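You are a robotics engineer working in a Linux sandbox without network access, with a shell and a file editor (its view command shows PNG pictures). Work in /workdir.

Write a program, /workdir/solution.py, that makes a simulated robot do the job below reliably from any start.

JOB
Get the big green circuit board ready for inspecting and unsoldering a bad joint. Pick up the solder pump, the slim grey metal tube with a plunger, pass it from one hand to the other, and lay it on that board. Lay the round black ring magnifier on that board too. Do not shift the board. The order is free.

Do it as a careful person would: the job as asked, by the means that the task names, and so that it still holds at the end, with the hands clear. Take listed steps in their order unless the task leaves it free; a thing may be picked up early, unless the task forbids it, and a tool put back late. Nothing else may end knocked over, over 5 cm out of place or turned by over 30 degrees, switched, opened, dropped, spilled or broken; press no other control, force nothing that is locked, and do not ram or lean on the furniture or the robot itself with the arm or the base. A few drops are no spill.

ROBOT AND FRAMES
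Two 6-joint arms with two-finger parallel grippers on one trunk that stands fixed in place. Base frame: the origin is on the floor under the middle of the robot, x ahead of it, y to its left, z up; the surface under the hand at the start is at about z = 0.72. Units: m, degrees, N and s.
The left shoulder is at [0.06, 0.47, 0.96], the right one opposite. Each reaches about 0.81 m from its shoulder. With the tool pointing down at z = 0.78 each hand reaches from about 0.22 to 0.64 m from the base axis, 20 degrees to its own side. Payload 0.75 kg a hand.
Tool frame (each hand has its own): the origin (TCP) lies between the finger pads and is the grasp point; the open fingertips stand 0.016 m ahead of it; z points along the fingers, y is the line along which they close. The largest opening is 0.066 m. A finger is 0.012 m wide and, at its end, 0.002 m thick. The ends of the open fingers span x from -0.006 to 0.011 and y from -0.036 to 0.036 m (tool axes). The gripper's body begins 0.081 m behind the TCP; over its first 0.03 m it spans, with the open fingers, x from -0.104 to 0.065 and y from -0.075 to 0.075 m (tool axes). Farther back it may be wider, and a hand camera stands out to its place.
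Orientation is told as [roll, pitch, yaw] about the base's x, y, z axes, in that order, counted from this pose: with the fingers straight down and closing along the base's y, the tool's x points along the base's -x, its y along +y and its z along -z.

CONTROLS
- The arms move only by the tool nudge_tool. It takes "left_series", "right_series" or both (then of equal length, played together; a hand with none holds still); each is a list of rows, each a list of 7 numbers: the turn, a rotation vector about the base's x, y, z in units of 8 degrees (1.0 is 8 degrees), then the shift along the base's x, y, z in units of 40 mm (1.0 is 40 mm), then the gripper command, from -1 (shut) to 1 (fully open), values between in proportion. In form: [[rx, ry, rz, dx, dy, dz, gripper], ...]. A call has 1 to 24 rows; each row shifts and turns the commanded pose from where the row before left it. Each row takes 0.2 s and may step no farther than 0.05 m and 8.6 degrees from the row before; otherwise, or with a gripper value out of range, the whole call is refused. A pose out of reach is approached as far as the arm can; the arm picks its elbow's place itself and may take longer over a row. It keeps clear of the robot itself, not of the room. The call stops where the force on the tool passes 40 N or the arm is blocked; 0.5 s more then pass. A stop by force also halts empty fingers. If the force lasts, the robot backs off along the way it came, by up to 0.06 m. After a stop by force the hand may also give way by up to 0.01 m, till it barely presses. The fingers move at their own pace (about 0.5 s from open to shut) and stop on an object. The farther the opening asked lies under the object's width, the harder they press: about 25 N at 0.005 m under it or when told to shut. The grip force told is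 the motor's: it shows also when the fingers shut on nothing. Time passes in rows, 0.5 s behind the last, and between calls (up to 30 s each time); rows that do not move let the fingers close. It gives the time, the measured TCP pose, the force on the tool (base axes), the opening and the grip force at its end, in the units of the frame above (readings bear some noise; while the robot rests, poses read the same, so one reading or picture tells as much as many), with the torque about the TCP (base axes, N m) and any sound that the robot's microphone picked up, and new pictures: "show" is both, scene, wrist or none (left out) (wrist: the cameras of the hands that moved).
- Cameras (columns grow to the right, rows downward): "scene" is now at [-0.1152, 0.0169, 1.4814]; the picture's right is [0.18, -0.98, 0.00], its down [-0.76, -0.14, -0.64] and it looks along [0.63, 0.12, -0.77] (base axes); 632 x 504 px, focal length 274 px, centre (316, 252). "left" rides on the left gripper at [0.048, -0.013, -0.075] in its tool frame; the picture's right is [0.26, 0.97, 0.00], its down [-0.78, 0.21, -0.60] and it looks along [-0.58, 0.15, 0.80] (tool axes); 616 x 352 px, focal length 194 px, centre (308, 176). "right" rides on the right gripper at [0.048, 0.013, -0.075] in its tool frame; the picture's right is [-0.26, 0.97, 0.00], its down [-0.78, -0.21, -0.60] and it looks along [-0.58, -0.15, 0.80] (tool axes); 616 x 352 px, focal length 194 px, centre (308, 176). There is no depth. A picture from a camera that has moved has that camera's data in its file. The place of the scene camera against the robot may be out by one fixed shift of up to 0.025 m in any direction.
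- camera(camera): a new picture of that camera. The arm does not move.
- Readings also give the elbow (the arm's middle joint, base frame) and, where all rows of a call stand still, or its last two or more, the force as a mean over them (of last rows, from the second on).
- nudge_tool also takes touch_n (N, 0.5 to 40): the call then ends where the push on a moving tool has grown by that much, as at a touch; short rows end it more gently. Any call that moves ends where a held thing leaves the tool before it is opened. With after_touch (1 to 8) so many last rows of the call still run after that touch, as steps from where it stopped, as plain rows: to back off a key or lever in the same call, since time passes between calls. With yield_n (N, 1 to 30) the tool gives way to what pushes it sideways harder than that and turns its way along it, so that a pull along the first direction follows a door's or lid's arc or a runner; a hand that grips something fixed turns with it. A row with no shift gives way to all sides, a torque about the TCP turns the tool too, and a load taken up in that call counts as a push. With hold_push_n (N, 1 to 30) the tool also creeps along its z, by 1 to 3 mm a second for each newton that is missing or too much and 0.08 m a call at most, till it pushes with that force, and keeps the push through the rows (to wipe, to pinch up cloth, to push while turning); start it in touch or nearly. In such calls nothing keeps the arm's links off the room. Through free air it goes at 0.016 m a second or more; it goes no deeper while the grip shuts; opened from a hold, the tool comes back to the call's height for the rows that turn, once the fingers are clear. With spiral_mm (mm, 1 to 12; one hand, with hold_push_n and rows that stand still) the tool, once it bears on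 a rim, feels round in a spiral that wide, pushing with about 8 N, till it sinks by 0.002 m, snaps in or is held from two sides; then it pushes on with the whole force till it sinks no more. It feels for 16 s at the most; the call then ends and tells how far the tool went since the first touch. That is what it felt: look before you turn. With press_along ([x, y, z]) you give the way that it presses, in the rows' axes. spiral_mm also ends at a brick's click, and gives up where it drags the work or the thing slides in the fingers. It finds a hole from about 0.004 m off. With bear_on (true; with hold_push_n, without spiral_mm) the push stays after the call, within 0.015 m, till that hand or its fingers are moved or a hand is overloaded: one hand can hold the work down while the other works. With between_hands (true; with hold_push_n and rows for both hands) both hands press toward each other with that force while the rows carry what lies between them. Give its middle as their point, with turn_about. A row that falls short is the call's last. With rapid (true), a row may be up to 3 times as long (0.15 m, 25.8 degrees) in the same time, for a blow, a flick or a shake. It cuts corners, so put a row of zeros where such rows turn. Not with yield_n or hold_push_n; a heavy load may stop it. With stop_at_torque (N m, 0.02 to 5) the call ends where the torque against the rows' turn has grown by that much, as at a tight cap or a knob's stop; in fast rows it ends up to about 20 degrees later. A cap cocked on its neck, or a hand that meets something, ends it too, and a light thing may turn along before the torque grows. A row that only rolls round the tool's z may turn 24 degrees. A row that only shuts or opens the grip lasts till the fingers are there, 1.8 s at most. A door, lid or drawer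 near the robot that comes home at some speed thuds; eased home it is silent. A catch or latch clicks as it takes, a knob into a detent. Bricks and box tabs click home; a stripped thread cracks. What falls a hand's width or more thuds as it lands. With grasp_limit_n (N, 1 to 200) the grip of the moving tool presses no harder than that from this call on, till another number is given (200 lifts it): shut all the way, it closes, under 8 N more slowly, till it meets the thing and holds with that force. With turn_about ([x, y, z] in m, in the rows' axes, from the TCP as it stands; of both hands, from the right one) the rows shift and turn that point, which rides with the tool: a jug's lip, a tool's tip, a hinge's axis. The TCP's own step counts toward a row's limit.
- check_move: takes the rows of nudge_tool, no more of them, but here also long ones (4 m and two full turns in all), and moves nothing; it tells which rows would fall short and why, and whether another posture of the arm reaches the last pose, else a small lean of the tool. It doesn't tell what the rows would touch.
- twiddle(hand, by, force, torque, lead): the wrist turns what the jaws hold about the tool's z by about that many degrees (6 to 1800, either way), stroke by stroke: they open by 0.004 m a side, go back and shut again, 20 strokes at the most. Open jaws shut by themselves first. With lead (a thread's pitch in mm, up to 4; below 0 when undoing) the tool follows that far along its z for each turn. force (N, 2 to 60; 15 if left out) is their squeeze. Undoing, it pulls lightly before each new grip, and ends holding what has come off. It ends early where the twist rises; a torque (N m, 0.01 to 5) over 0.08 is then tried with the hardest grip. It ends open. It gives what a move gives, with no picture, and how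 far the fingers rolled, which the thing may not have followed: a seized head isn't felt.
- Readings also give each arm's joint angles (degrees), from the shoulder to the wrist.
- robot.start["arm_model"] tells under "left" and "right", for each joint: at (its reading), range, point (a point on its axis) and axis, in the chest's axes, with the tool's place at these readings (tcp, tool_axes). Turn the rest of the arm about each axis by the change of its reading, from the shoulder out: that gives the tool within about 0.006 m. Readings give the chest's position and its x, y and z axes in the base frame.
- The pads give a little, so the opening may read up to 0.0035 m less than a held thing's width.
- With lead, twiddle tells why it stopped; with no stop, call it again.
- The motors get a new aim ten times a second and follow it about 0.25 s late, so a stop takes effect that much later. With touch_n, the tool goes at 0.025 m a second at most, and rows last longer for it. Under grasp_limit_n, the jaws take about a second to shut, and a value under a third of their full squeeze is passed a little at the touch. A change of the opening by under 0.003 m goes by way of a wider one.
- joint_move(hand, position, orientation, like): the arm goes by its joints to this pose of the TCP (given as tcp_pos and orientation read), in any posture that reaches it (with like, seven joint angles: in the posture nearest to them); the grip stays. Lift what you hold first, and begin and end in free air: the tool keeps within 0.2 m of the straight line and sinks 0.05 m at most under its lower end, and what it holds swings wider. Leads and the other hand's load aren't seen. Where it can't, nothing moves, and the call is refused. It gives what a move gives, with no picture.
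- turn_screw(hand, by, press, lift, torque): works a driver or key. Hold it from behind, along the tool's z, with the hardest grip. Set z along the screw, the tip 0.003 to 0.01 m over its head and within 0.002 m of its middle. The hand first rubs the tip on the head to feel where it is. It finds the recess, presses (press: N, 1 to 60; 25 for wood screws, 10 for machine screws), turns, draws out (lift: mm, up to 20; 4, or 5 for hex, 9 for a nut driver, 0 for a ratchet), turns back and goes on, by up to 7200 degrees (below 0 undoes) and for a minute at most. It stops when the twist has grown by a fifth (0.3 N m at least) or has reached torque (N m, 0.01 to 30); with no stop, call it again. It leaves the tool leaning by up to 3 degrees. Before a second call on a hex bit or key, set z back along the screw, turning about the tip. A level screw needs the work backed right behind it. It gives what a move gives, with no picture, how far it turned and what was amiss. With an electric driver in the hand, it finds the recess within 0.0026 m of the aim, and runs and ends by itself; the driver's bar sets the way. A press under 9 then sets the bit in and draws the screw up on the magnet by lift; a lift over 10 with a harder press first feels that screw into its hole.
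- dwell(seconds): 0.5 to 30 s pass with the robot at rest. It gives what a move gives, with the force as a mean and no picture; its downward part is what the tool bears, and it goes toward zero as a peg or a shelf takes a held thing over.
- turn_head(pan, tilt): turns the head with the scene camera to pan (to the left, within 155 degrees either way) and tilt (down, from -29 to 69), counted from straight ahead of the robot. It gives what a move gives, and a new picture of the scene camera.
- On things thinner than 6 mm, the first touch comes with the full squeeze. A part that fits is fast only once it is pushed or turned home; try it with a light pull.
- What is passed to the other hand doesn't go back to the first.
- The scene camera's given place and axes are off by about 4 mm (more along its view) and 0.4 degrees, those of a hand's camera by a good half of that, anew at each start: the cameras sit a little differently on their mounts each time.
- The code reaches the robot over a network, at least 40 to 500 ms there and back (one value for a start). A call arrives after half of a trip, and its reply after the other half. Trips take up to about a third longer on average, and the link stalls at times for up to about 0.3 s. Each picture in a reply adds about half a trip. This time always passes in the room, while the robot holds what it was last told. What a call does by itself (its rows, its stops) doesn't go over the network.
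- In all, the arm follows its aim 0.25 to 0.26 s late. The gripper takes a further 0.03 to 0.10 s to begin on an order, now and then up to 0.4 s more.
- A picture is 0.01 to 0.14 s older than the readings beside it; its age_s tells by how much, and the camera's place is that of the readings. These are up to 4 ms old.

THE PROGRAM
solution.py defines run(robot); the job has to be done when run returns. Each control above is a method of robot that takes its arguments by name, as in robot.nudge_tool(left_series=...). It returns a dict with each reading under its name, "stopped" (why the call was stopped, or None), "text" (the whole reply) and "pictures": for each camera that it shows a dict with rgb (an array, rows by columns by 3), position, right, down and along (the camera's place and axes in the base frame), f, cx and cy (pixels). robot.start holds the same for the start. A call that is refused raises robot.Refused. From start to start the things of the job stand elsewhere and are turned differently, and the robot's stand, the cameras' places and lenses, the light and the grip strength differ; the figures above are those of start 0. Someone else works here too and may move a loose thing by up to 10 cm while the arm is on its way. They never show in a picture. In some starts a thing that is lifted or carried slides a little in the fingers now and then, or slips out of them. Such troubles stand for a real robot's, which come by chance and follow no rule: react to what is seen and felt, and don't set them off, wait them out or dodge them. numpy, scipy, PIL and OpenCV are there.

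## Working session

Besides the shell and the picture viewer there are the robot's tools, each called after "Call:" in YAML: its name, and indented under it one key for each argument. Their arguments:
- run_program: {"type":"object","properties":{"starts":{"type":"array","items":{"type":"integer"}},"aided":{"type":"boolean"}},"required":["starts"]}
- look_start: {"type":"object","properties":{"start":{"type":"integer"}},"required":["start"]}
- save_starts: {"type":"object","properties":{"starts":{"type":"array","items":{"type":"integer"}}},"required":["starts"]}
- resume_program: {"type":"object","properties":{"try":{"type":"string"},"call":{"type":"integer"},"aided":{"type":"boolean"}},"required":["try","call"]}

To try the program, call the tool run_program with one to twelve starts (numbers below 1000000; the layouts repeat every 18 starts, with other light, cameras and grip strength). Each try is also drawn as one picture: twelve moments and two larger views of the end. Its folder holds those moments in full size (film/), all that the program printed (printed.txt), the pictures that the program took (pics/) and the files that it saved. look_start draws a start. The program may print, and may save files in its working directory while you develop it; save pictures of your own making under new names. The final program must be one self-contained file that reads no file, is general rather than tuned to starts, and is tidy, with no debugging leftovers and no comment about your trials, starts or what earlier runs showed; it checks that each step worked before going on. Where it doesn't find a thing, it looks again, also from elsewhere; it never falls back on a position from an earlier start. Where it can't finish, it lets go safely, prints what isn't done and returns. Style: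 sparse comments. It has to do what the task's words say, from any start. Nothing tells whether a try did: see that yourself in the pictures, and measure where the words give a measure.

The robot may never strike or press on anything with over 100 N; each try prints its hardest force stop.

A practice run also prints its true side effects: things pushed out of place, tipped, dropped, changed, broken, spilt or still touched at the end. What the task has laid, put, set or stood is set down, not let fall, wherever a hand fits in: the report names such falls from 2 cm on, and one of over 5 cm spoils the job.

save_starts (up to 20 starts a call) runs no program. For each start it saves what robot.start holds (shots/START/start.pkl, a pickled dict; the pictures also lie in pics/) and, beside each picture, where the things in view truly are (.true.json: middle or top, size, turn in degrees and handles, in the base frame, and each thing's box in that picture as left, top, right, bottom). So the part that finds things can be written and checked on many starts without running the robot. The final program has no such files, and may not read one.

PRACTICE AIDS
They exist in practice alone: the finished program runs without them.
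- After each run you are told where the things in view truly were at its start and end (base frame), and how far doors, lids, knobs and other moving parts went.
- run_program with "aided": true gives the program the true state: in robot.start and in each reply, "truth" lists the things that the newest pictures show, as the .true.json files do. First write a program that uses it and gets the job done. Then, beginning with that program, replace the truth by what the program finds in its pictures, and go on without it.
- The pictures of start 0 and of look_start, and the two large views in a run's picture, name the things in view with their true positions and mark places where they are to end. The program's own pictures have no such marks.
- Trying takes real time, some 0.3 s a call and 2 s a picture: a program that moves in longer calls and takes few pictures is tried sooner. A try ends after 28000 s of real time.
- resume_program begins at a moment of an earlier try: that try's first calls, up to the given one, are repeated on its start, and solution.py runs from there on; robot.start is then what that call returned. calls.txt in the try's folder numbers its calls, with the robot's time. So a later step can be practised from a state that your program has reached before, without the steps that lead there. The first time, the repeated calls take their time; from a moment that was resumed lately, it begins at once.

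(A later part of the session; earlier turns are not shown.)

View /workdir/dev/o.png

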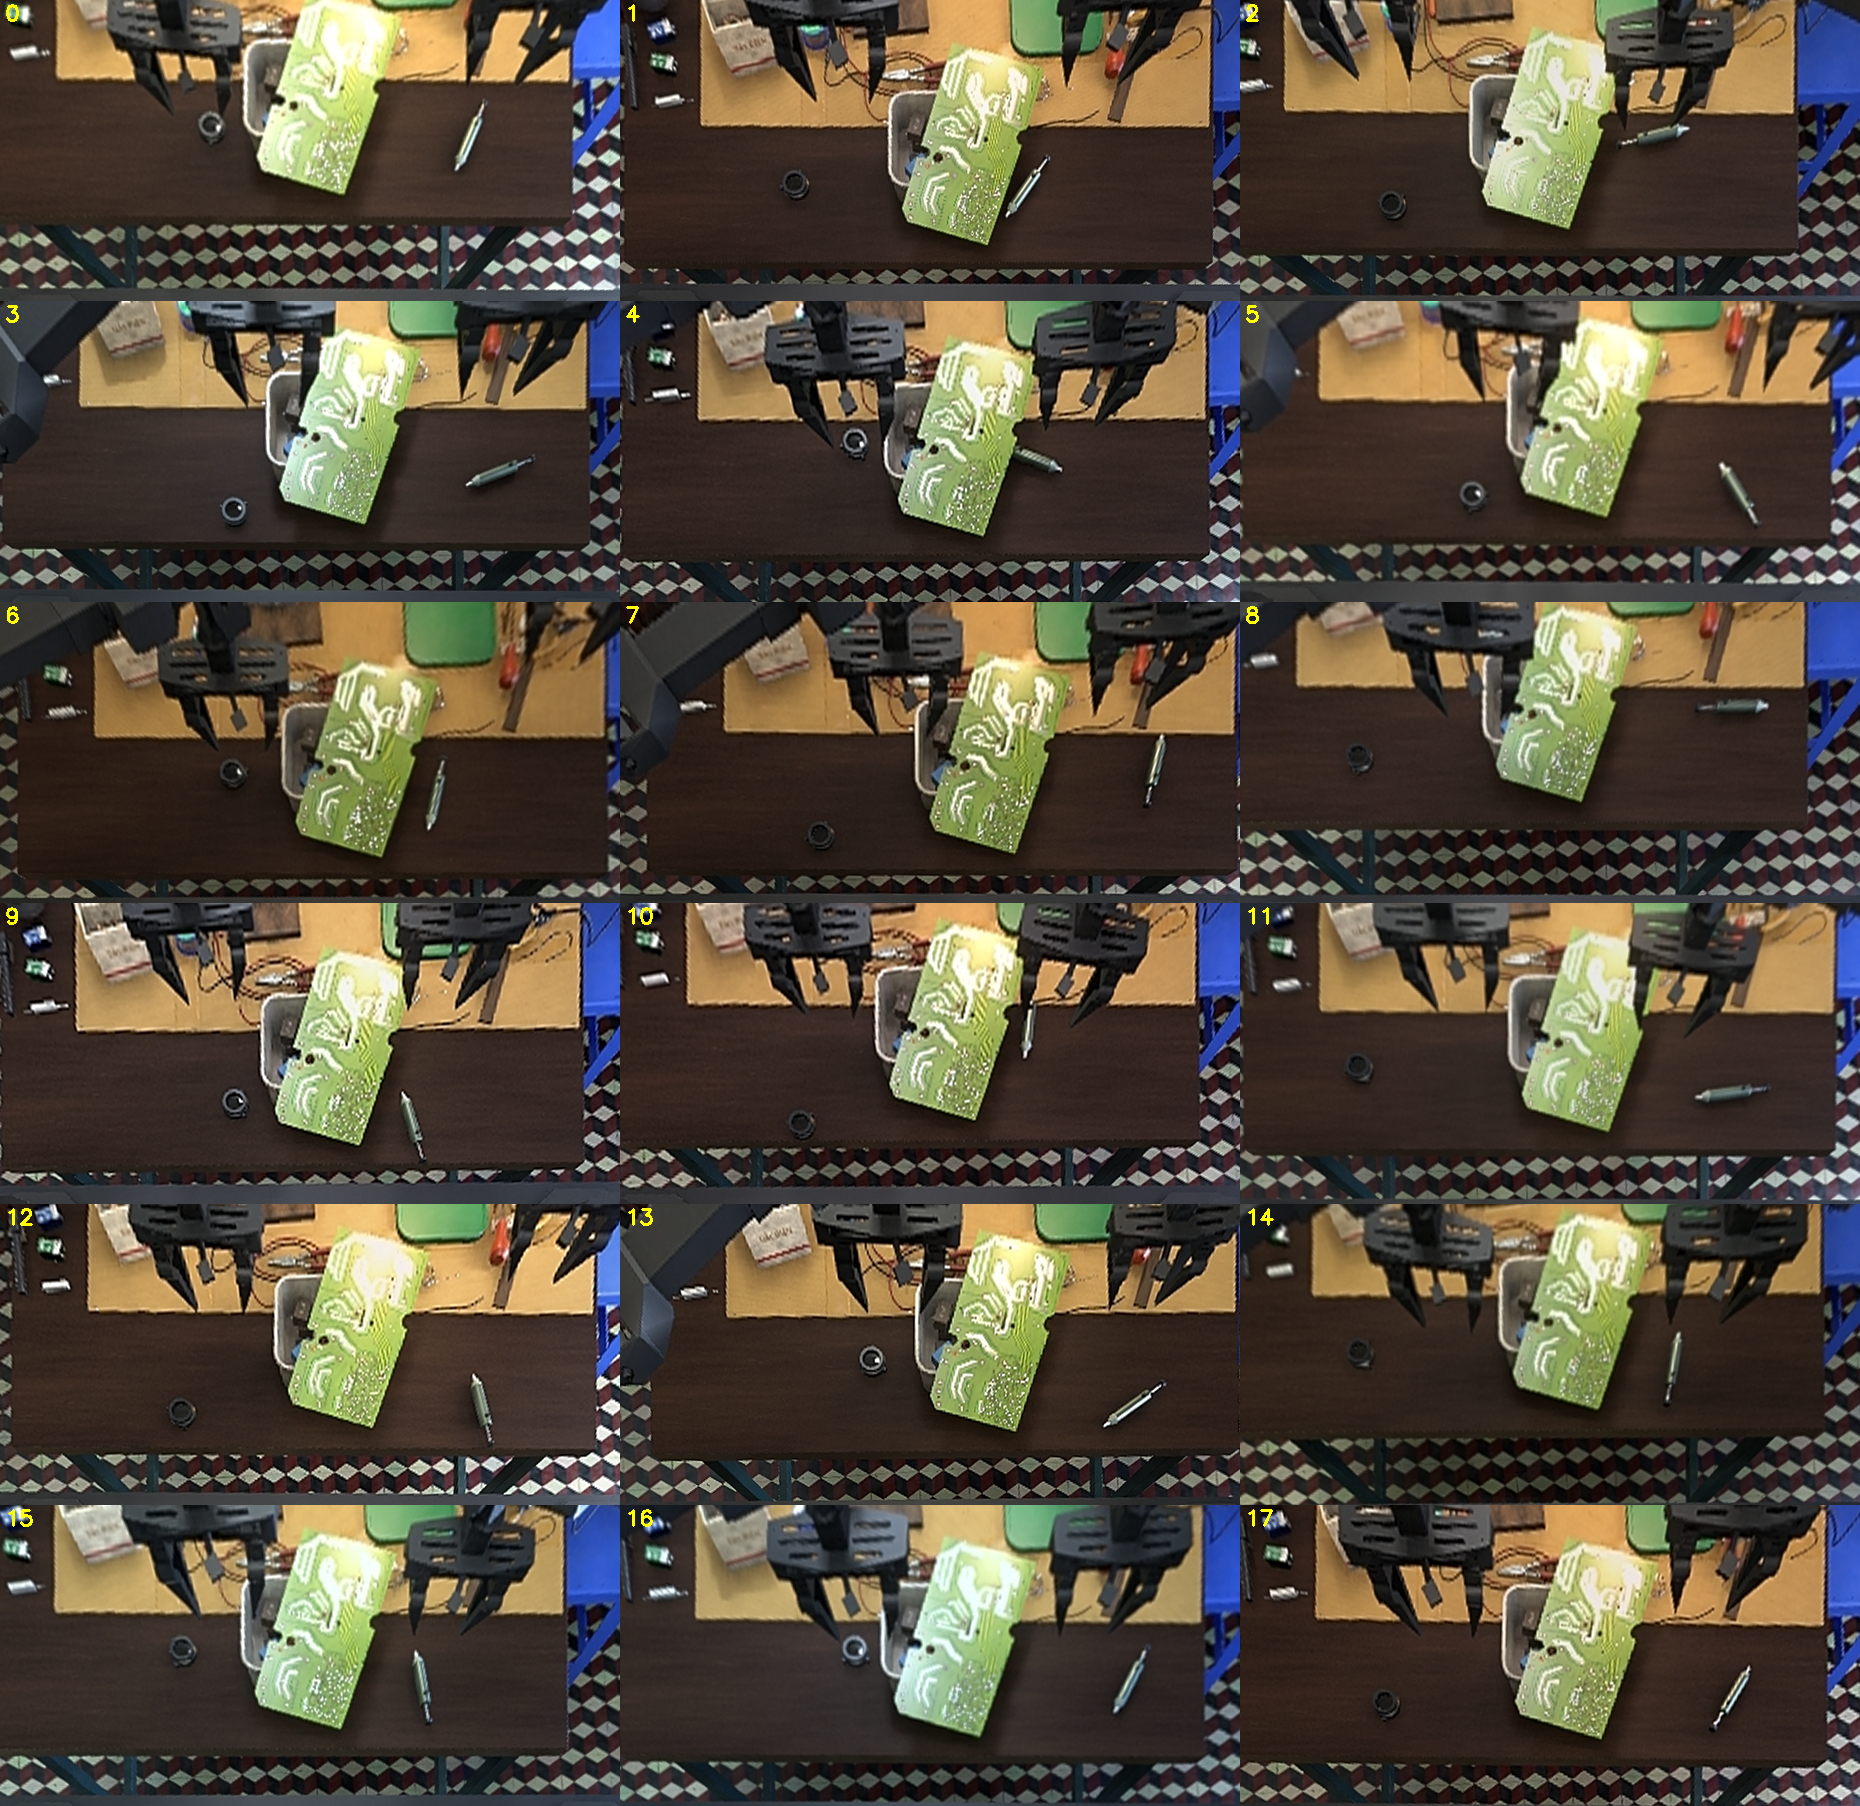

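View /workdir/dev/w.png

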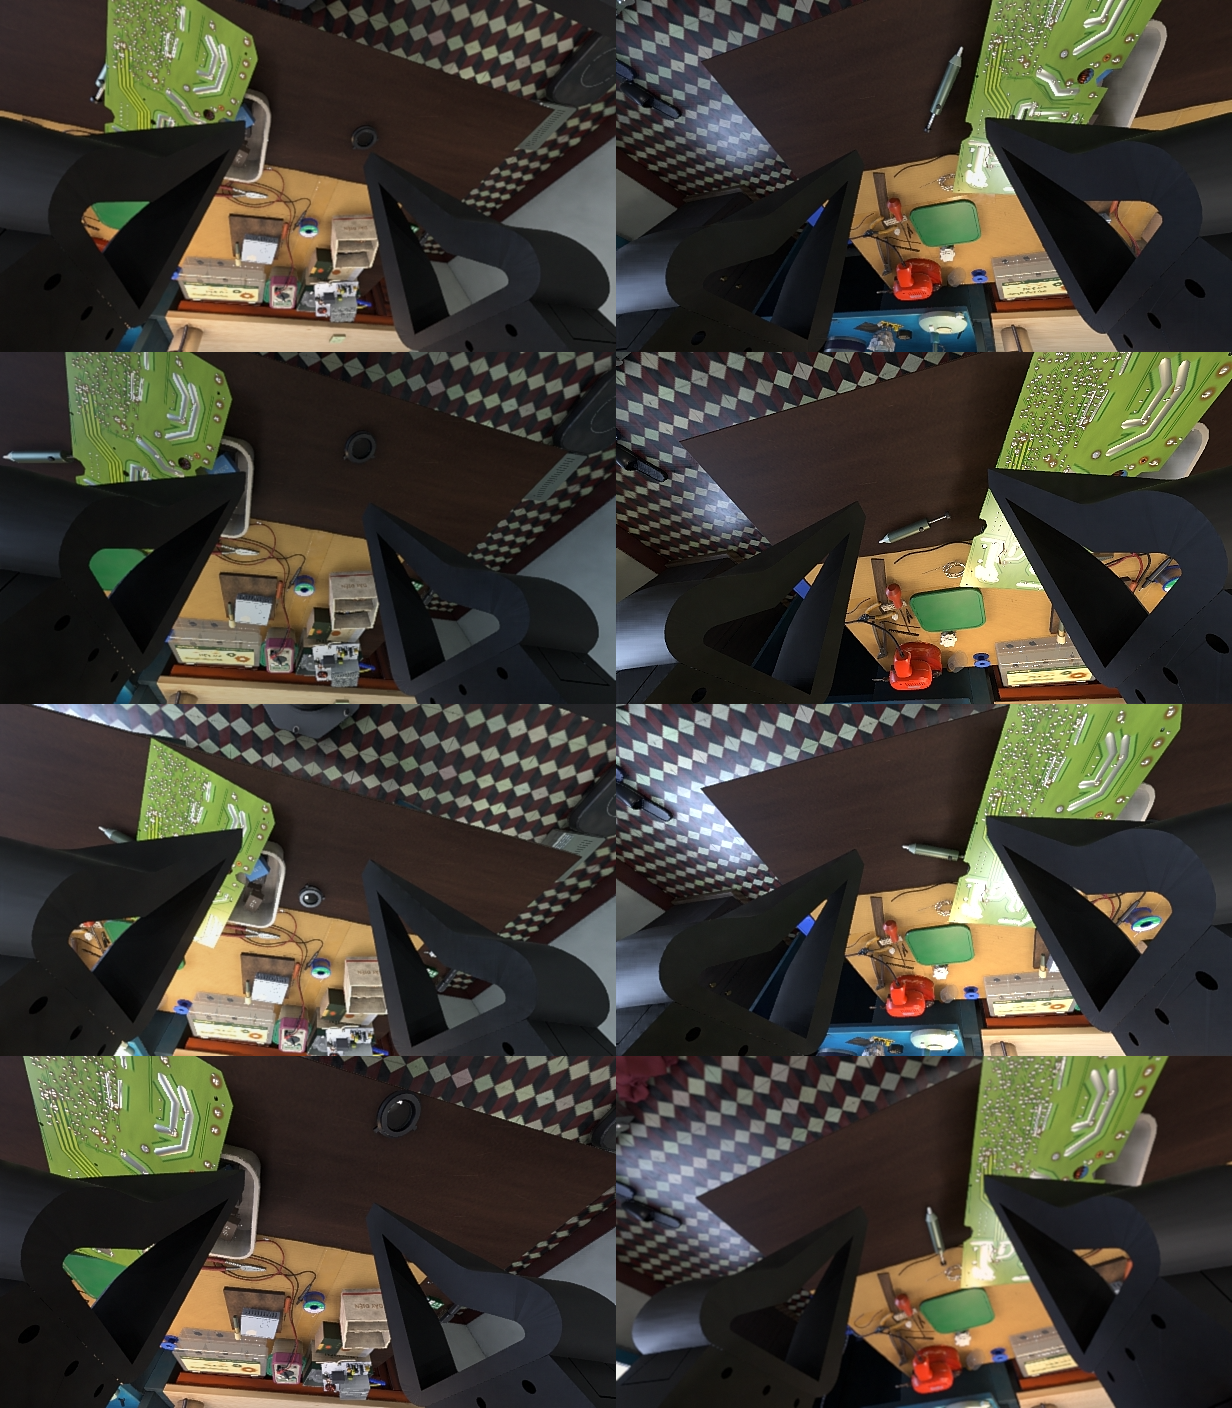

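```bash
cd /workdir; cat > dev/explib.py <<'E'
import numpy as np, pickle
from scipy.spatial.transform import Rotation as Rot
R0=np.diag([-1.,1,-1])
def rpy(a): return Rot.from_euler('xyz',a,degrees=True).as_matrix()@R0
def to_rpy(R): return Rot.from_matrix(R@R0).as_euler('xyz',degrees=True)
class X:
    def __init__(s,robot):
        s.r=robot; s.last=dict(robot.start); s.log=[('start',robot.start)]
        s.grip={'left':1.,'right':1.}
        s.cmd={k:s.pose(k) for k in s.grip}
    def pose(s,k): return np.array(s.last[k+'_tcp_pos']),rpy(s.last[k+'_orientation'])
    def rec(s,tag,r):
        s.last.update(r); s.log.append((tag,r)); return r
    def go(s,tag,show=None,step=0.035,n=None,hold=0,base='cmd',kw={},**t):
        rows={}; N=1; D={}
        for k,(p,R) in t.items():
            p0,Rc=s.cmd[k] if base=='cmd' else s.pose(k)
            d=np.array(p)-p0; w=Rot.from_matrix(R@Rc.T).as_rotvec(degrees=True)
            D[k]=(d,w); N=max(N,int(np.ceil(np.linalg.norm(d)/step)),int(np.ceil(np.linalg.norm(w)/7.5)))
            s.cmd[k]=(np.array(p,float),R)
        N=n or N
        for k,(d,w) in D.items():
            rows[k+'_series']=[[*(w/N/8),*(d/N/0.04),s.grip[k]]]*N+[[0]*6+[s.grip[k]]]*hold
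        rows={k:[[float(x) for x in r] for r in v] for k,v in rows.items()}
        if show: rows['show']=show
        r=s.rec(tag,s.r.nudge_tool(**rows,**kw))
        for k in t:
            p,R=s.pose(k)
            print(tag,k,'t',r['clock'],'cmd',np.round(s.cmd[k][0],4),'err mm',np.round((p-s.cmd[k][0])*1000,1),'deg',np.round(Rot.from_matrix(R@s.cmd[k][1].T).as_rotvec(degrees=True),1),'F',r[k+'_ft_force'],'w',r[k+'_gripper_width'],r[k+'_finger_force'],r['stopped'])
        return r
    def truth(s,name):
        for tag,r in s.log[::-1]:
            for t in (r.get('truth') or []):
                if t['name']==name: return t
    def save(s): pickle.dump(s.log,open('log.pkl','wb'))
E
cat dev/explib.py > solution.py; cat >> solution.py <<'E'
def run(robot):
    x=X(robot)
    print(type(robot.start['truth']), str(robot.start['truth'])[:300])
    try:
        D=rpy([0,0,0])
        for i in range(2):
            r=x.go('zero',left=x.cmd['left'],right=x.cmd['right'])
        print(r['text'])
        x.rec('head',robot.turn_head(pan=0,tilt=50))
        ring=np.array([0.55,0.216,0.728]); pump=np.array([0.513,-0.298,0.73])
        for h in (0.15,0.08,0.04):
            x.go('hover',show='both',left=(ring+[0,0,h],rpy([0,0,-25])),right=(pump+[0,0,h],rpy([0,0,-23])))
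        x.go('zero',left=x.cmd['left'],right=x.cmd['right'],hold=3)
        for i in range(4):
            x.go('small',left=(x.cmd['left'][0]+[0,0.003,0],x.cmd['left'][1]),right=(x.cmd['right'][0]+[0,0,-0.003],x.cmd['right'][1]))
        for i in range(3):
            x.go('small',left=(x.cmd['left'][0]+[0,-0.003,0],x.cmd['left'][1]),right=(x.cmd['right'][0]+[0,0,0.003],x.cmd['right'][1]))
        x.go('up',left=(ring+[0,0,0.2],rpy([0,0,-25])),right=(pump+[0,0,0.2],rpy([0,0,0])))
        x.go('board',show='both',left=([0.42,0.06,0.92],rpy([0,0,-25])),right=([0.40,-0.3,0.95],D))
        x.go('board',show='both',left=([0.40,0.25,0.95],D),right=([0.42,-0.08,0.92],rpy([0,0,20])))
        x.go('back',left=([0.40,0.25,0.95],D),right=([0.40,-0.25,0.95],D))
        x.go('face',show='both',left=([0.40,0.10,0.98],rpy([-45,0,0])),right=([0.40,-0.10,0.98],rpy([45,0,0])))
        x.go('face2',show='both',left=([0.40,0.10,1.0],rpy([0,-45,-90])),right=([0.40,-0.12,0.95],rpy([0,0,0])))
        x.go('face3',show='both',left=([0.40,0.10,1.0],rpy([0,-45,-90])),right=([0.40,-0.12,0.95],rpy([0,0,90])))
        x.grip['right']=-0.4
        x.go('face4',show='both',left=([0.40,0.10,1.0],rpy([0,-45,-90])),right=([0.40,-0.12,0.95],rpy([0,0,0])))
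        print(x.last['text'])
    finally:
        x.save()
E
```

```text
(no output)
```

Call:
run_program:
  starts: [0]
  aided: true

```text
start 0: the program ran to its end; ended at 32 s after 22 calls; force stops 0; side effects: pump was dragged, not carried; picture: runs/002_start0/film.png
truly, at the start (base frame, m): solder pump middle [0.513, -0.298, 0.73], turned 157.0 degrees; green circuit board middle [0.553, -0.017, 0.785], turned -106.0 degrees; ring magnifier middle [0.55, 0.216, 0.728], turned -40.0 degrees; blue film capacitor middle [0.54, 0.081, 0.752], turned -49.0 degrees; open parts tub middle [0.57, 0.05, 0.755], turned -90.0 degrees; black point-three microfarad capacitor middle [0.571, 0.081, 0.732], turned -87.0 degrees; brown four microfarad capacitor middle [0.62, 0.086, 0.755], turned -17.0 degrees; brown five microfarad capacitor middle [0.617, 0.077, 0.734], turned -9.0 degrees; solder pump plunger middle [0.588, -0.33, 0.73], slid to -0.0 (shut 0.0, open 0.032); black wire offcut middle [0.673, -0.164, 0.726]; hand coil of solder middle [0.729, -0.181, 0.728], turned -78.0 degrees; long-nose pliers handle middle [0.74, 0.071, 0.732], turned to -0.0 degrees (shut 0.0, open 32.0)
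truly, at the end (base frame, m): solder pump middle [0.517, -0.207, 0.73], turned 122.0 degrees; green circuit board middle [0.553, -0.017, 0.785], turned -106.0 degrees; ring magnifier middle [0.55, 0.216, 0.728], turned -40.0 degrees; open parts tub middle [0.57, 0.05, 0.755], turned -90.0 degrees; brown four microfarad capacitor middle [0.62, 0.086, 0.755], turned -17.0 degrees; black one microfarad capacitor middle [0.619, 0.037, 0.752], turned -7.0 degrees; black two microfarad capacitor middle [0.623, 0.033, 0.733], turned -4.0 degrees; black wire offcut middle [0.673, -0.164, 0.726]; hand coil of solder middle [0.729, -0.181, 0.728], turned -78.0 degrees; long-nose pliers handle middle [0.74, 0.071, 0.732], turned to -0.0 degrees (shut 0.0, open 32.0); long-nose pliers middle [0.754, 0.083, 0.732], turned 92.0 degrees
truly, parts that move: solder pump plunger slides from 0 (shut) to 32 (open) mm: -0 at the start, -0 to -0 on the way, -0 at the end; long-nose pliers handle turns from 0 (shut) to 32 (open) degrees: -0 at the start, -0 to -0 on the way, -0 at the end; solder pump button slides from 0 (shut) to 3 (open) mm: -0 at the start, -0 to -0 on the way, -0 at the end
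 0.1  0.6 -0.1] F [-11.8, 12.9, -4.6] w 0.0659 0.1 None
board right t 17.1 cmd [ 0.4  -0.3   0.95] err mm [ 1.4 -0.4 -6.1] deg [-0.2  1.2  0.1] F [14.8, 7.7, 1.1] w 0.066 0.1 None
board left t 19.2 cmd [0.4  0.25 0.95] err mm [-0.4 -1.8 -5.7] deg [ 0.5  0.9 -0.2] F [12.8, -9.1, 0.4] w 0.0659 0.1 None
board right t 19.2 cmd [ 0.42 -0.08  0.92] err mm [ 0.7 -2.9  0.5] deg [ 0.2  0.2 -0.4] F [-15.3, -17.3, -3.8] w 0.066 0.1 None
back left t 20.8 cmd [0.4  0.25 0.95] err mm [-1.3 -0.4 -6. ] deg [ 0.5  1.  -0.1] F [12.2, -8.8, 0.2] w 0.0659 0.1 None
back right t 20.8 cmd [ 0.4  -0.25  0.95] err mm [ 1.4  2.7 -8.6] deg [-0.5  1.1  0.6] F [14.7, 10.6, 0.2] w 0.066 0.1 None
face left t 22.8 cmd [0.4  0.1  0.98] err mm [1.5 1.3 6.4] deg [ 0.  -0.3  0.6] F [1.2, 0.1, 5.4] w 0.0659 0.1 None
face right t 22.8 cmd [ 0.4  -0.1   0.98] err mm [ 2.  -2.2  5.4] deg [-0.  -0.5 -0.6] F [2.2, -0.6, 5.6] w 0.066 0.0 None
face2 left t 26.0 cmd [0.4 0.1 1. ] err mm [-1.6  0.3 -1.9] deg [-0.   2.1 -0.4] F [-5.0, 3.6, -1.5] w 0.0659 0.0 None
face2 right t 26.0 cmd [ 0.4  -0.12  0.95] err mm [ 0.3 -3.   1.8] deg [ 0.4 -0.3 -0.2] F [-14.1, -15.9, -4.3] w 0.066 0.2 None
face3 left t 29.1 cmd [0.4 0.1 1. ] err mm [-1.1  0.  -1.8] deg [-0.   1.9 -0.3] F [-0.9, 0.7, -0.4] w 0.0659 0.0 None
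face3 right t 29.1 cmd [ 0.4  -0.12  0.95] err mm [-1.4 -1.3  1.2] deg [ 0.2  1.2 -0.2] F [-16.7, -14.9, -4.1] w 0.066 0.1 None
face4 left t 32.1 cmd [0.4 0.1 1. ] err mm [-0.9  0.  -1.6] deg [-0.1  1.8 -0.3] F [-1.5, 1.1, 0.1] w 0.0659 0.0 None
face4 right t 32.1 cmd [ 0.4  -0.12  0.95] err mm [ 1.3 -1.5 -2.9] deg [0.  0.  0.1] F [6.3, 5.6, 2.2] w 0.0203 0.1 None
clock: 32.1
left_tcp_pos: [0.3991, 0.1, 0.9984]
left_orientation: [-2.6, -45.1, -88.5]
left_ft_force: [-1.5, 1.1, 0.1]
left_moment: [-0.01, 0.23, -0.12]
left_gripper_width: 0.0659
left_finger_force: 0.0
left_joint angles: [33.6, 13.9, 0.0, 95.1, 47.8, 54.7, -79.1]
left_elbow: [0.1668, 0.3988, 1.2363]
right_tcp_pos: [0.4013, -0.1215, 0.9471]
right_orientation: [0.0, 0.0, 0.1]
right_ft_force: [6.3, 5.6, 2.2]
right_moment: [-0.13, 0.29, 0.01]
right_gripper_width: 0.0203
right_finger_force: 0.1
right_joint angles: [45.6, 27.7, 0.0, 72.1, 0.1, 80.3, 45.4]
right_elbow: [0.1923, -0.3327, 1.1988]
left joints allow a turn about the tool's z of: [90.0, -250.0]
right joints allow a turn about the tool's z of: [130.0, -220.0]
chest position: [-0.0, -0.0, 0.9601]
chest axes: [[1.0, 0.0, 0.0], [0.0, 1.0, 0.0], [0.0, 0.0, 1.0]]
head pan, tilt: [0.0, 49.9]
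```

```bash
cd /workdir; ls runs/002_start0 runs/002_start0/pics; cat runs/002_start0/printed.txt | head -70; cat runs/002_start0/calls.txt | cut -c1-150 | head -8
```

```text
runs/002_start0:
calls.txt
film
film.png
log.pkl
pics
printed.txt
solution.py

runs/002_start0/pics:
000_left.json
000_left.png
000_right.json
000_right.png
000_scene.json
000_scene.png
003_scene.json
003_scene.png
004_left.json
004_left.png
004_right.json
004_right.png
004_scene.json
004_scene.png
005_left.json
005_left.png
005_right.json
005_right.png
005_scene.json
005_scene.png
006_left.json
006_left.png
006_right.json
006_right.png
006_scene.json
006_scene.png
017_left.json
017_left.png
017_right.json
017_right.png
017_scene.json
017_scene.png
018_left.json
018_left.png
018_right.json
018_right.png
018_scene.json
018_scene.png
020_left.json
020_left.png
020_right.json
020_right.png
020_scene.json
020_scene.png
021_left.json
021_left.png
021_right.json
021_right.png
021_scene.json
021_scene.png
022_left.json
022_left.png
022_right.json
022_right.png
022_scene.json
022_scene.png
023_left.json
023_left.png
023_right.json
023_right.png
023_scene.json
023_scene.png
<class 'list'> [{'name': 'solder pump', 'centre': [0.513, -0.298, 0.73], 'size': [0.107, 0.019, 0.02], 'yaw': 157.0, 'tilt': 0, 'foot_top_z': [0.72, 0.74]}, {'name': 'green circuit board', 'centre': [0.553, -0.017, 0.785], 'size': [0.18, 0.35, 0.032], 'yaw': -106.0, 'tilt': 3, 'foot_top_z': [0.762, 0.807]}, {'name
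zero left t 0.8 cmd [0.3779 0.1783 0.9617] err mm [0.1 0.1 0. ] deg [ 0.1 -0.1 -0. ] F [4.7, -3.3, 2.6] w 0.0659 0.1 None
zero right t 0.8 cmd [ 0.3938 -0.2272  0.9962] err mm [0.1 0.  0. ] deg [0. 0. 0.] F [-3.2, -2.0, -2.5] w 0.066 0.0 None
zero left t 1.5 cmd [0.3779 0.1783 0.9617] err mm [0.1 0.2 0. ] deg [ 0.1 -0.1 -0. ] F [4.4, -3.5, 1.1] w 0.0659 0.0 None
zero right t 1.5 cmd [ 0.3938 -0.2272  0.9962] err mm [0.1 0.  0.1] deg [0. 0. 0.] F [-2.7, -2.3, -2.3] w 0.066 0.1 None
clock: 1.5
left_tcp_pos: [0.378, 0.1785, 0.9617]
left_orientation: [0.6, 0.5, -0.1]
left_ft_force: [4.4, -3.5, 1.1]
left_mean force: [4.43, -3.62, 1.75]
left_moment: [0.1, 0.24, -0.05]
left_gripper_width: 0.0659
left_finger_force: 0.0
left_joint angles: [42.5, 16.5, 0.0, 86.8, -0.1, 77.5, 42.4]
left_elbow: [0.1639, 0.3755, 1.231]
right_tcp_pos: [0.3939, -0.2272, 0.9963]
right_orientation: [-0.5, 0.4, 0.0]
right_ft_force: [-2.7, -2.3, -2.3]
right_mean force: [-3.26, -2.46, -2.57]
right_moment: [0.16, -0.19, 0.0]
right_gripper_width: 0.066
right_finger_force: 0.1
right_joint angles: [36.1, 11.6, 0.0, 87.2, -0.1, 81.9, 36.0]
right_elbow: [0.1556, -0.4015, 1.241]
left joints allow a turn about the tool's z of: [210.0, -130.0]
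right joints allow a turn about the tool's z of: [140.0, -210.0]
chest position: [-0.0, -0.0, 0.9601]
chest axes: [[1.0, 0.0, 0.0], [0.0, 1.0, 0.0], [0.0, 0.0, 1.0]]
head pan, tilt: [10.4, 50.4]
hover left t 4.5 cmd [0.55  0.216 0.878] err mm [-3.3  0.8  1.6] deg [-0.5  0.2  0.2] F [-21.0, 10.4, -3.6] w 0.0659 0.0 None
hover right t 4.5 cmd [ 0.513 -0.298  0.88 ] err mm [-5.9 -0.2  1.5] deg [-0.3  0.1  0.5] F [-17.1, -5.5, -0.6] w 0.066 0.2 None
hover left t 5.8 cmd [0.55  0.216 0.808] err mm [-0.2 -0.8  6.1] deg [-0.7 -0.1 -0. ] F [5.0, -2.1, 4.4] w 0.0659 0.0 None
hover right t 5.8 cmd [ 0.513 -0.298  0.81 ] err mm [-0.7  1.3  7.1] deg [ 0.1 -0.7  0.5] F [2.5, 1.3, 5.1] w 0.066 0.0 None
hover left t 6.9 cmd [0.55  0.216 0.768] err mm [-0.7 -0.4  5.8] deg [-0.7 -0.1 -0. ] F [5.0, -2.0, 4.5] w 0.0659 0.1 None
hover right t 6.9 cmd [ 0.513 -0.298  0.77 ] err mm [0.  1.4 7. ] deg [ 0.1 -0.7  0.4] F [3.1, 1.3, 5.6] w 0.066 0.1 None
zero left t 8.3 cmd [0.55  0.216 0.768] err mm [-1.  -0.3  4.8] deg [-0.7 -0.1 -0. ] F [2.4, -1.9, 4.6] w 0.0659 0.1 None
zero right t 8.3 cmd [ 0.513 -0.298  0.77 ] err mm [-0.5  1.4  5.8] deg [ 0.  -0.7  0.4] F [2.2, 2.0, 4.9] w 0.066 0.2 None
small left t 9.1 cmd [0.55  0.219 0.768] err mm [-2.  -0.9  2. ] deg [-0.6  0.1 -0. ] F [7.1, -3.4, 4.1] w 0.0659 0.0 None
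small right t 9.1 cmd [ 0.513 -0.298  0.767] err mm [-0.2  1.4  6. ] deg [ 0.1 -0.7  0.4] F [4.1, 1.9, 4.8] w 0.066 0.0 None
small left t 9.8 cmd [0.55  0.222 0.768] err mm [-2.6 -0.1 -0.7] deg [-0.5  0.3  0. ] F [7.1, -5.1, 0.6] w 0.0659 0.2 None
small right t 9.8 cmd [ 0.513 -0.298  0.764] err mm [-0.3  1.3  6. ] deg [ 0.1 -0.7  0.4] F [3.0, 1.7, 5.3] w 0.066 0.1 None
small left t 10.6 cmd [0.55  0.225 0.768] err mm [-2.7  0.  -2.7] deg [-0.4  0.5  0. ] F [10.9, -6.2, 0.2] w 0.0659 0.0 None
small right t 10.6 cmd [ 0.513 -0.298  0.761] err mm [-0.5  1.3  6.2] deg [ 0.1 -0.7  0.4] F [3.2, 1.6, 5.1] w 0.066 0.0 None
small left t 11.4 cmd [0.55  0.228 0.768] err mm [-4.7  1.4 -7.5] deg [-0.2  1.   0.1] F [13.8, -8.7, -2.5] w 0.0659 0.0 None
small right t 11.4 cmd [ 0.513 -0.298  0.758] err mm [-1.   0.8  6. ] deg [ 0.1 -0.6  0.4] F [-0.1, 1.0, 5.6] w 0.066 0.0 None
small left t 12.1 cmd [0.55  0.225 0.768] err mm [-4.8  4.4 -7.5] deg [-0.2  1.   0.1] F [-12.0, 6.5, -0.6] w 0.0659 0.1 None
small right t 12.1 cmd [ 0.513 -0.298  0.761] err mm [-1.1  0.7  2.7] deg [ 0.1 -0.6  0.3] F [0.1, 0.9, 3.0] w 0.066 0.1 None
small left t 12.9 cmd [0.55  0.222 0.768] err mm [-5.1  4.  -5.7] deg [-0.2  0.9 -0.1] F [-14.4, 7.9, -0.5] w 0.0659 0.0 None
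small right t 12.9 cmd [ 0.513 -0.298  0.764] err mm [-2.   0.2 -0.3] deg [-0.  -0.3  0.3] F [2.8, 2.4, 0.6] w 0.066 0.0 None
small left t 13.7 cmd [0.55  0.219 0.768] err mm [-3.3  3.3 -1.5] deg [-0.4  0.5 -0.1] F [-17.2, 9.7, 1.1] w 0.0659 0.1 None
small right t 13.7 cmd [ 0.513 -0.298  0.767] err mm [-3.4 -0.5 -3.6] deg [-0.2  0.1  0.3] F [3.1, 1.7, -2.1] w 0.066 0.0 None
up left t 15.3 cmd [0.55  0.216 0.928] err mm [ -1.9   1.6 -21.4] deg [ 0.4  2.2 -0.1] F [-1.0, 1.7, -8.2] w 0.0659 0.2 None
up right t 15.3 cmd [ 0.513 -0.298  0.93 ] err mm [ -3.5  -0.1 -17.8] deg [-0.3  1.8  0. ] F [-1.5, 0.2, -8.2] w 0.066 0.1 None
board left t 17.1 cmd [0.42 0.06 0.92] err mm [-0.2  3.  -6. ] deg [ 0.1  0.6 -0.1] F [-11.8, 12.9, -4.6] w 0.0659 0.1 None
board right t 17.1 cmd [ 0.4  -0.3   0.95] err mm [ 1.4 -0.4 -6.1] deg [-0.2  1.2  0.1] F [14.8, 7.7, 1.1] w 0.066 0.1 None
board left t 19.2 cmd [0.4  0.25 0.95] err mm [-0.4 -1.8 -5.7] deg [ 0.5  0.9 -0.2] F [12.8, -9.1, 0.4] w 0.0659 0.1 None
board right t 19.2 cmd [ 0.42 -0.08  0.92] err mm [ 0.7 -2.9  0.5] deg [ 0.2  0.2 -0.4] F [-15.3, -17.3, -3.8] w 0.066 0.1 None
back left t 20.8 cmd [0.4  0.25 0.95] err mm [-1.3 -0.4 -6. ] deg [ 0.5  1.  -0.1] F [12.2, -8.8, 0.2] w 0.0659 0.1 None
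back right t 20.8 cmd [ 0.4  -0.25  0.95] err mm [ 1.4  2.7 -8.6] deg [-0.5  1.1  0.6] F [14.7, 10.6, 0.2] w 0.066 0.1 None
face left t 22.8 cmd [0.4  0.1  0.98] err mm [1.5 1.3 6.4] deg [ 0.  -0.3  0.6] F [1.2, 0.1, 5.4] w 0.0659 0.1 None
face right t 22.8 cmd [ 0.4  -0.1   0.98] err mm [ 2.  -2.2  5.4] deg [-0.  -0.5 -0.6] F [2.2, -0.6, 5.6] w 0.066 0.0 None
face2 left t 26.0 cmd [0.4 0.1 1. ] err mm [-1.6  0.3 -1.9] deg [-0.   2.1 -0.4] F [-5.0, 3.6, -1.5] w 0.0659 0.0 None
face2 right t 26.0 cmd [ 0.4  -0.12  0.95] err mm [ 0.3 -3.   1.8] deg [ 0.4 -0.3 -0.2] F [-14.1, -15.9, -4.3] w 0.066 0.2 None
face3 left t 29.1 cmd [0.4 0.1 1. ] err mm [-1.1  0.  -1.8] deg [-0.   1.9 -0.3] F [-0.9, 0.7, -0.4] w 0.0659 0.0 None
face3 right t 29.1 cmd [ 0.4  -0.12  0.95] err mm [-1.4 -1.3  1.2] deg [ 0.2  1.2 -0.2] F [-16.7, -14.9, -4.1] w 0.066 0.1 None
face4 left t 32.1 cmd [0.4 0.1 1. ] err mm [-0.9  0.  -1.6] deg [-0.1  1.8 -0.3] F [-1.5, 1.1, 0.1] w 0.0659 0.0 None
face4 right t 32.1 cmd [ 0.4  -0.12  0.95] err mm [ 1.3 -1.5 -2.9] deg [0.  0.  0.1] F [6.3, 5.6, 2.2] w 0.0203 0.1 None
clock: 32.1
left_tcp_pos: [0.3991, 0.1, 0.9984]
left_orientation: [-2.6, -45.1, -88.5]
1 0.8 s nudge_tool
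2 1.5 s nudge_tool
3 2.7 s turn_head
4 4.5 s nudge_tool
5 5.8 s nudge_tool
6 6.9 s nudge_tool
7 8.3 s nudge_tool
8 9.1 s nudge_tool
```

View /workdir/runs/002_start0/film.png

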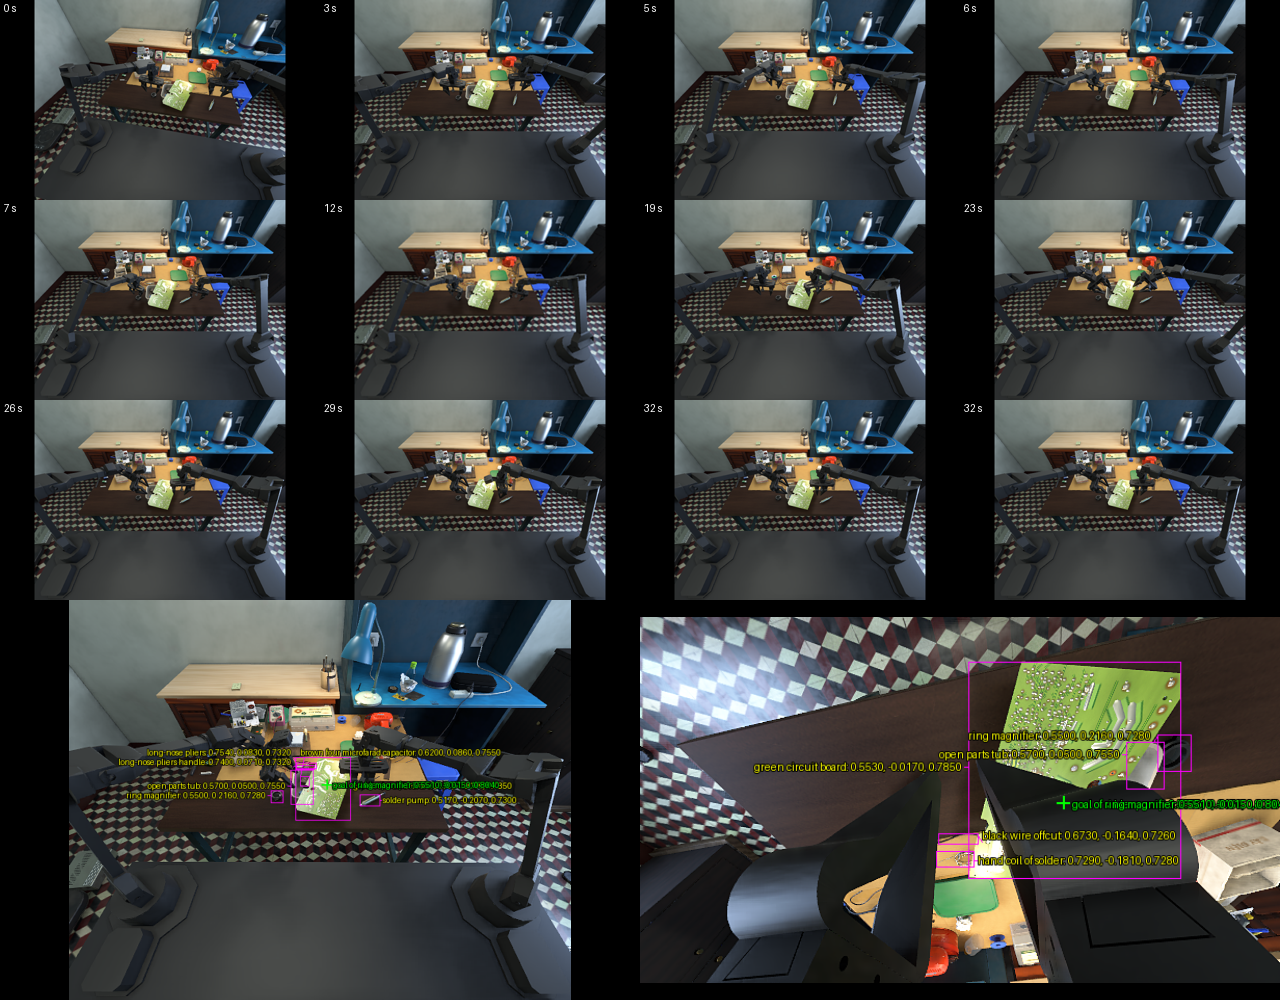

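```bash
cd /workdir; cat > dev/mont.py <<'E'
import sys
from PIL import Image
import numpy as np
def mont(paths,cols,out,scale=1,gamma=1):
    ims=[Image.open(p).convert('RGB') for p in paths]
    w=max(i.width for i in ims);h=max(i.height for i in ims)
    W=Image.new('RGB',(w*cols,h*((len(ims)+cols-1)//cols)))
    for k,i in enumerate(ims): W.paste(i,(w*(k%cols),h*(k//cols)))
    if gamma!=1: W=Image.fromarray((255*(np.array(W)/255.)**gamma).astype('u1'))
    if scale!=1: W=W.resize((int(W.width*scale),int(W.height*scale)),Image.LANCZOS)
    W.save(out)
if __name__=='__main__':
    mont(sys.argv[4:],int(sys.argv[1]),'/workdir/dev/m.png',float(sys.argv[2]),float(sys.argv[3]))
E
cd runs/002_start0/pics; python3 ../../../dev/mont.py 2 1.2 0.65 004_left.png 004_right.png 005_left.png 005_right.png 006_left.png 006_right.png; cd ..; python3 -c "
import pickle
for tag,r in pickle.load(open('log.pkl','rb'))[:9]:
    print(tag,r['clock'],[ (t['centre'],t['yaw']) for t in r.get('truth') or [] if t['name']=='solder pump'], list(r.get('pictures',{})))
"
```

```text
start 0.0 [([0.513, -0.298, 0.73], 157.0)] ['scene', 'right', 'left']
zero 0.8 [([0.513, -0.298, 0.73], 157.0)] []
zero 1.5 [([0.513, -0.298, 0.73], 157.0)] []
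head 2.7 [([0.513, -0.298, 0.73], 157.0)] ['scene']
hover 4.5 [([0.513, -0.298, 0.73], 157.0)] ['scene', 'right', 'left']
hover 5.8 [([0.513, -0.298, 0.73], 157.0)] ['scene', 'right', 'left']
hover 6.9 [([0.517, -0.207, 0.73], 122.0)] ['scene', 'right', 'left']
zero 8.3 [([0.517, -0.207, 0.73], 122.0)] []
small 9.1 [([0.517, -0.207, 0.73], 122.0)] []
```

View /workdir/dev/m.png

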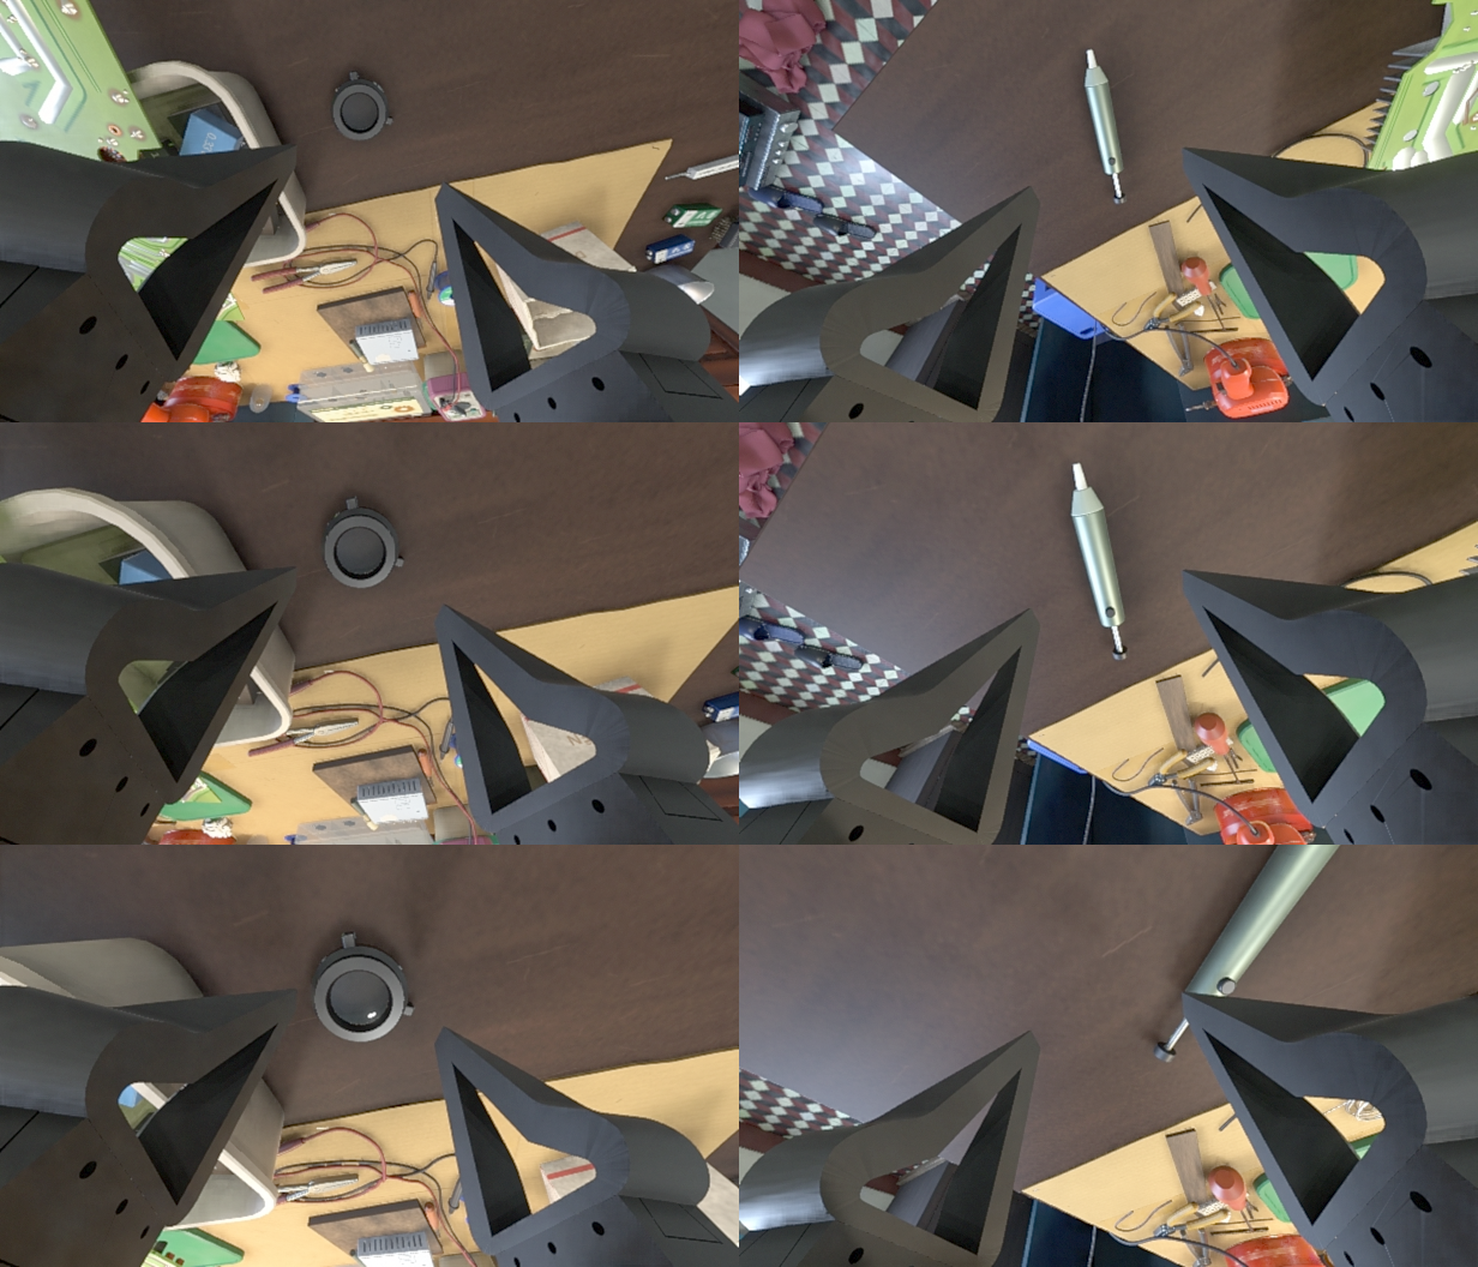

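```bash
cd /workdir/runs/002_start0/pics; python3 ../../../dev/mont.py 2 1.2 0.6 017_left.png 018_right.png 020_left.png 021_left.png 022_left.png 023_left.png
```

```text
(no output)
```

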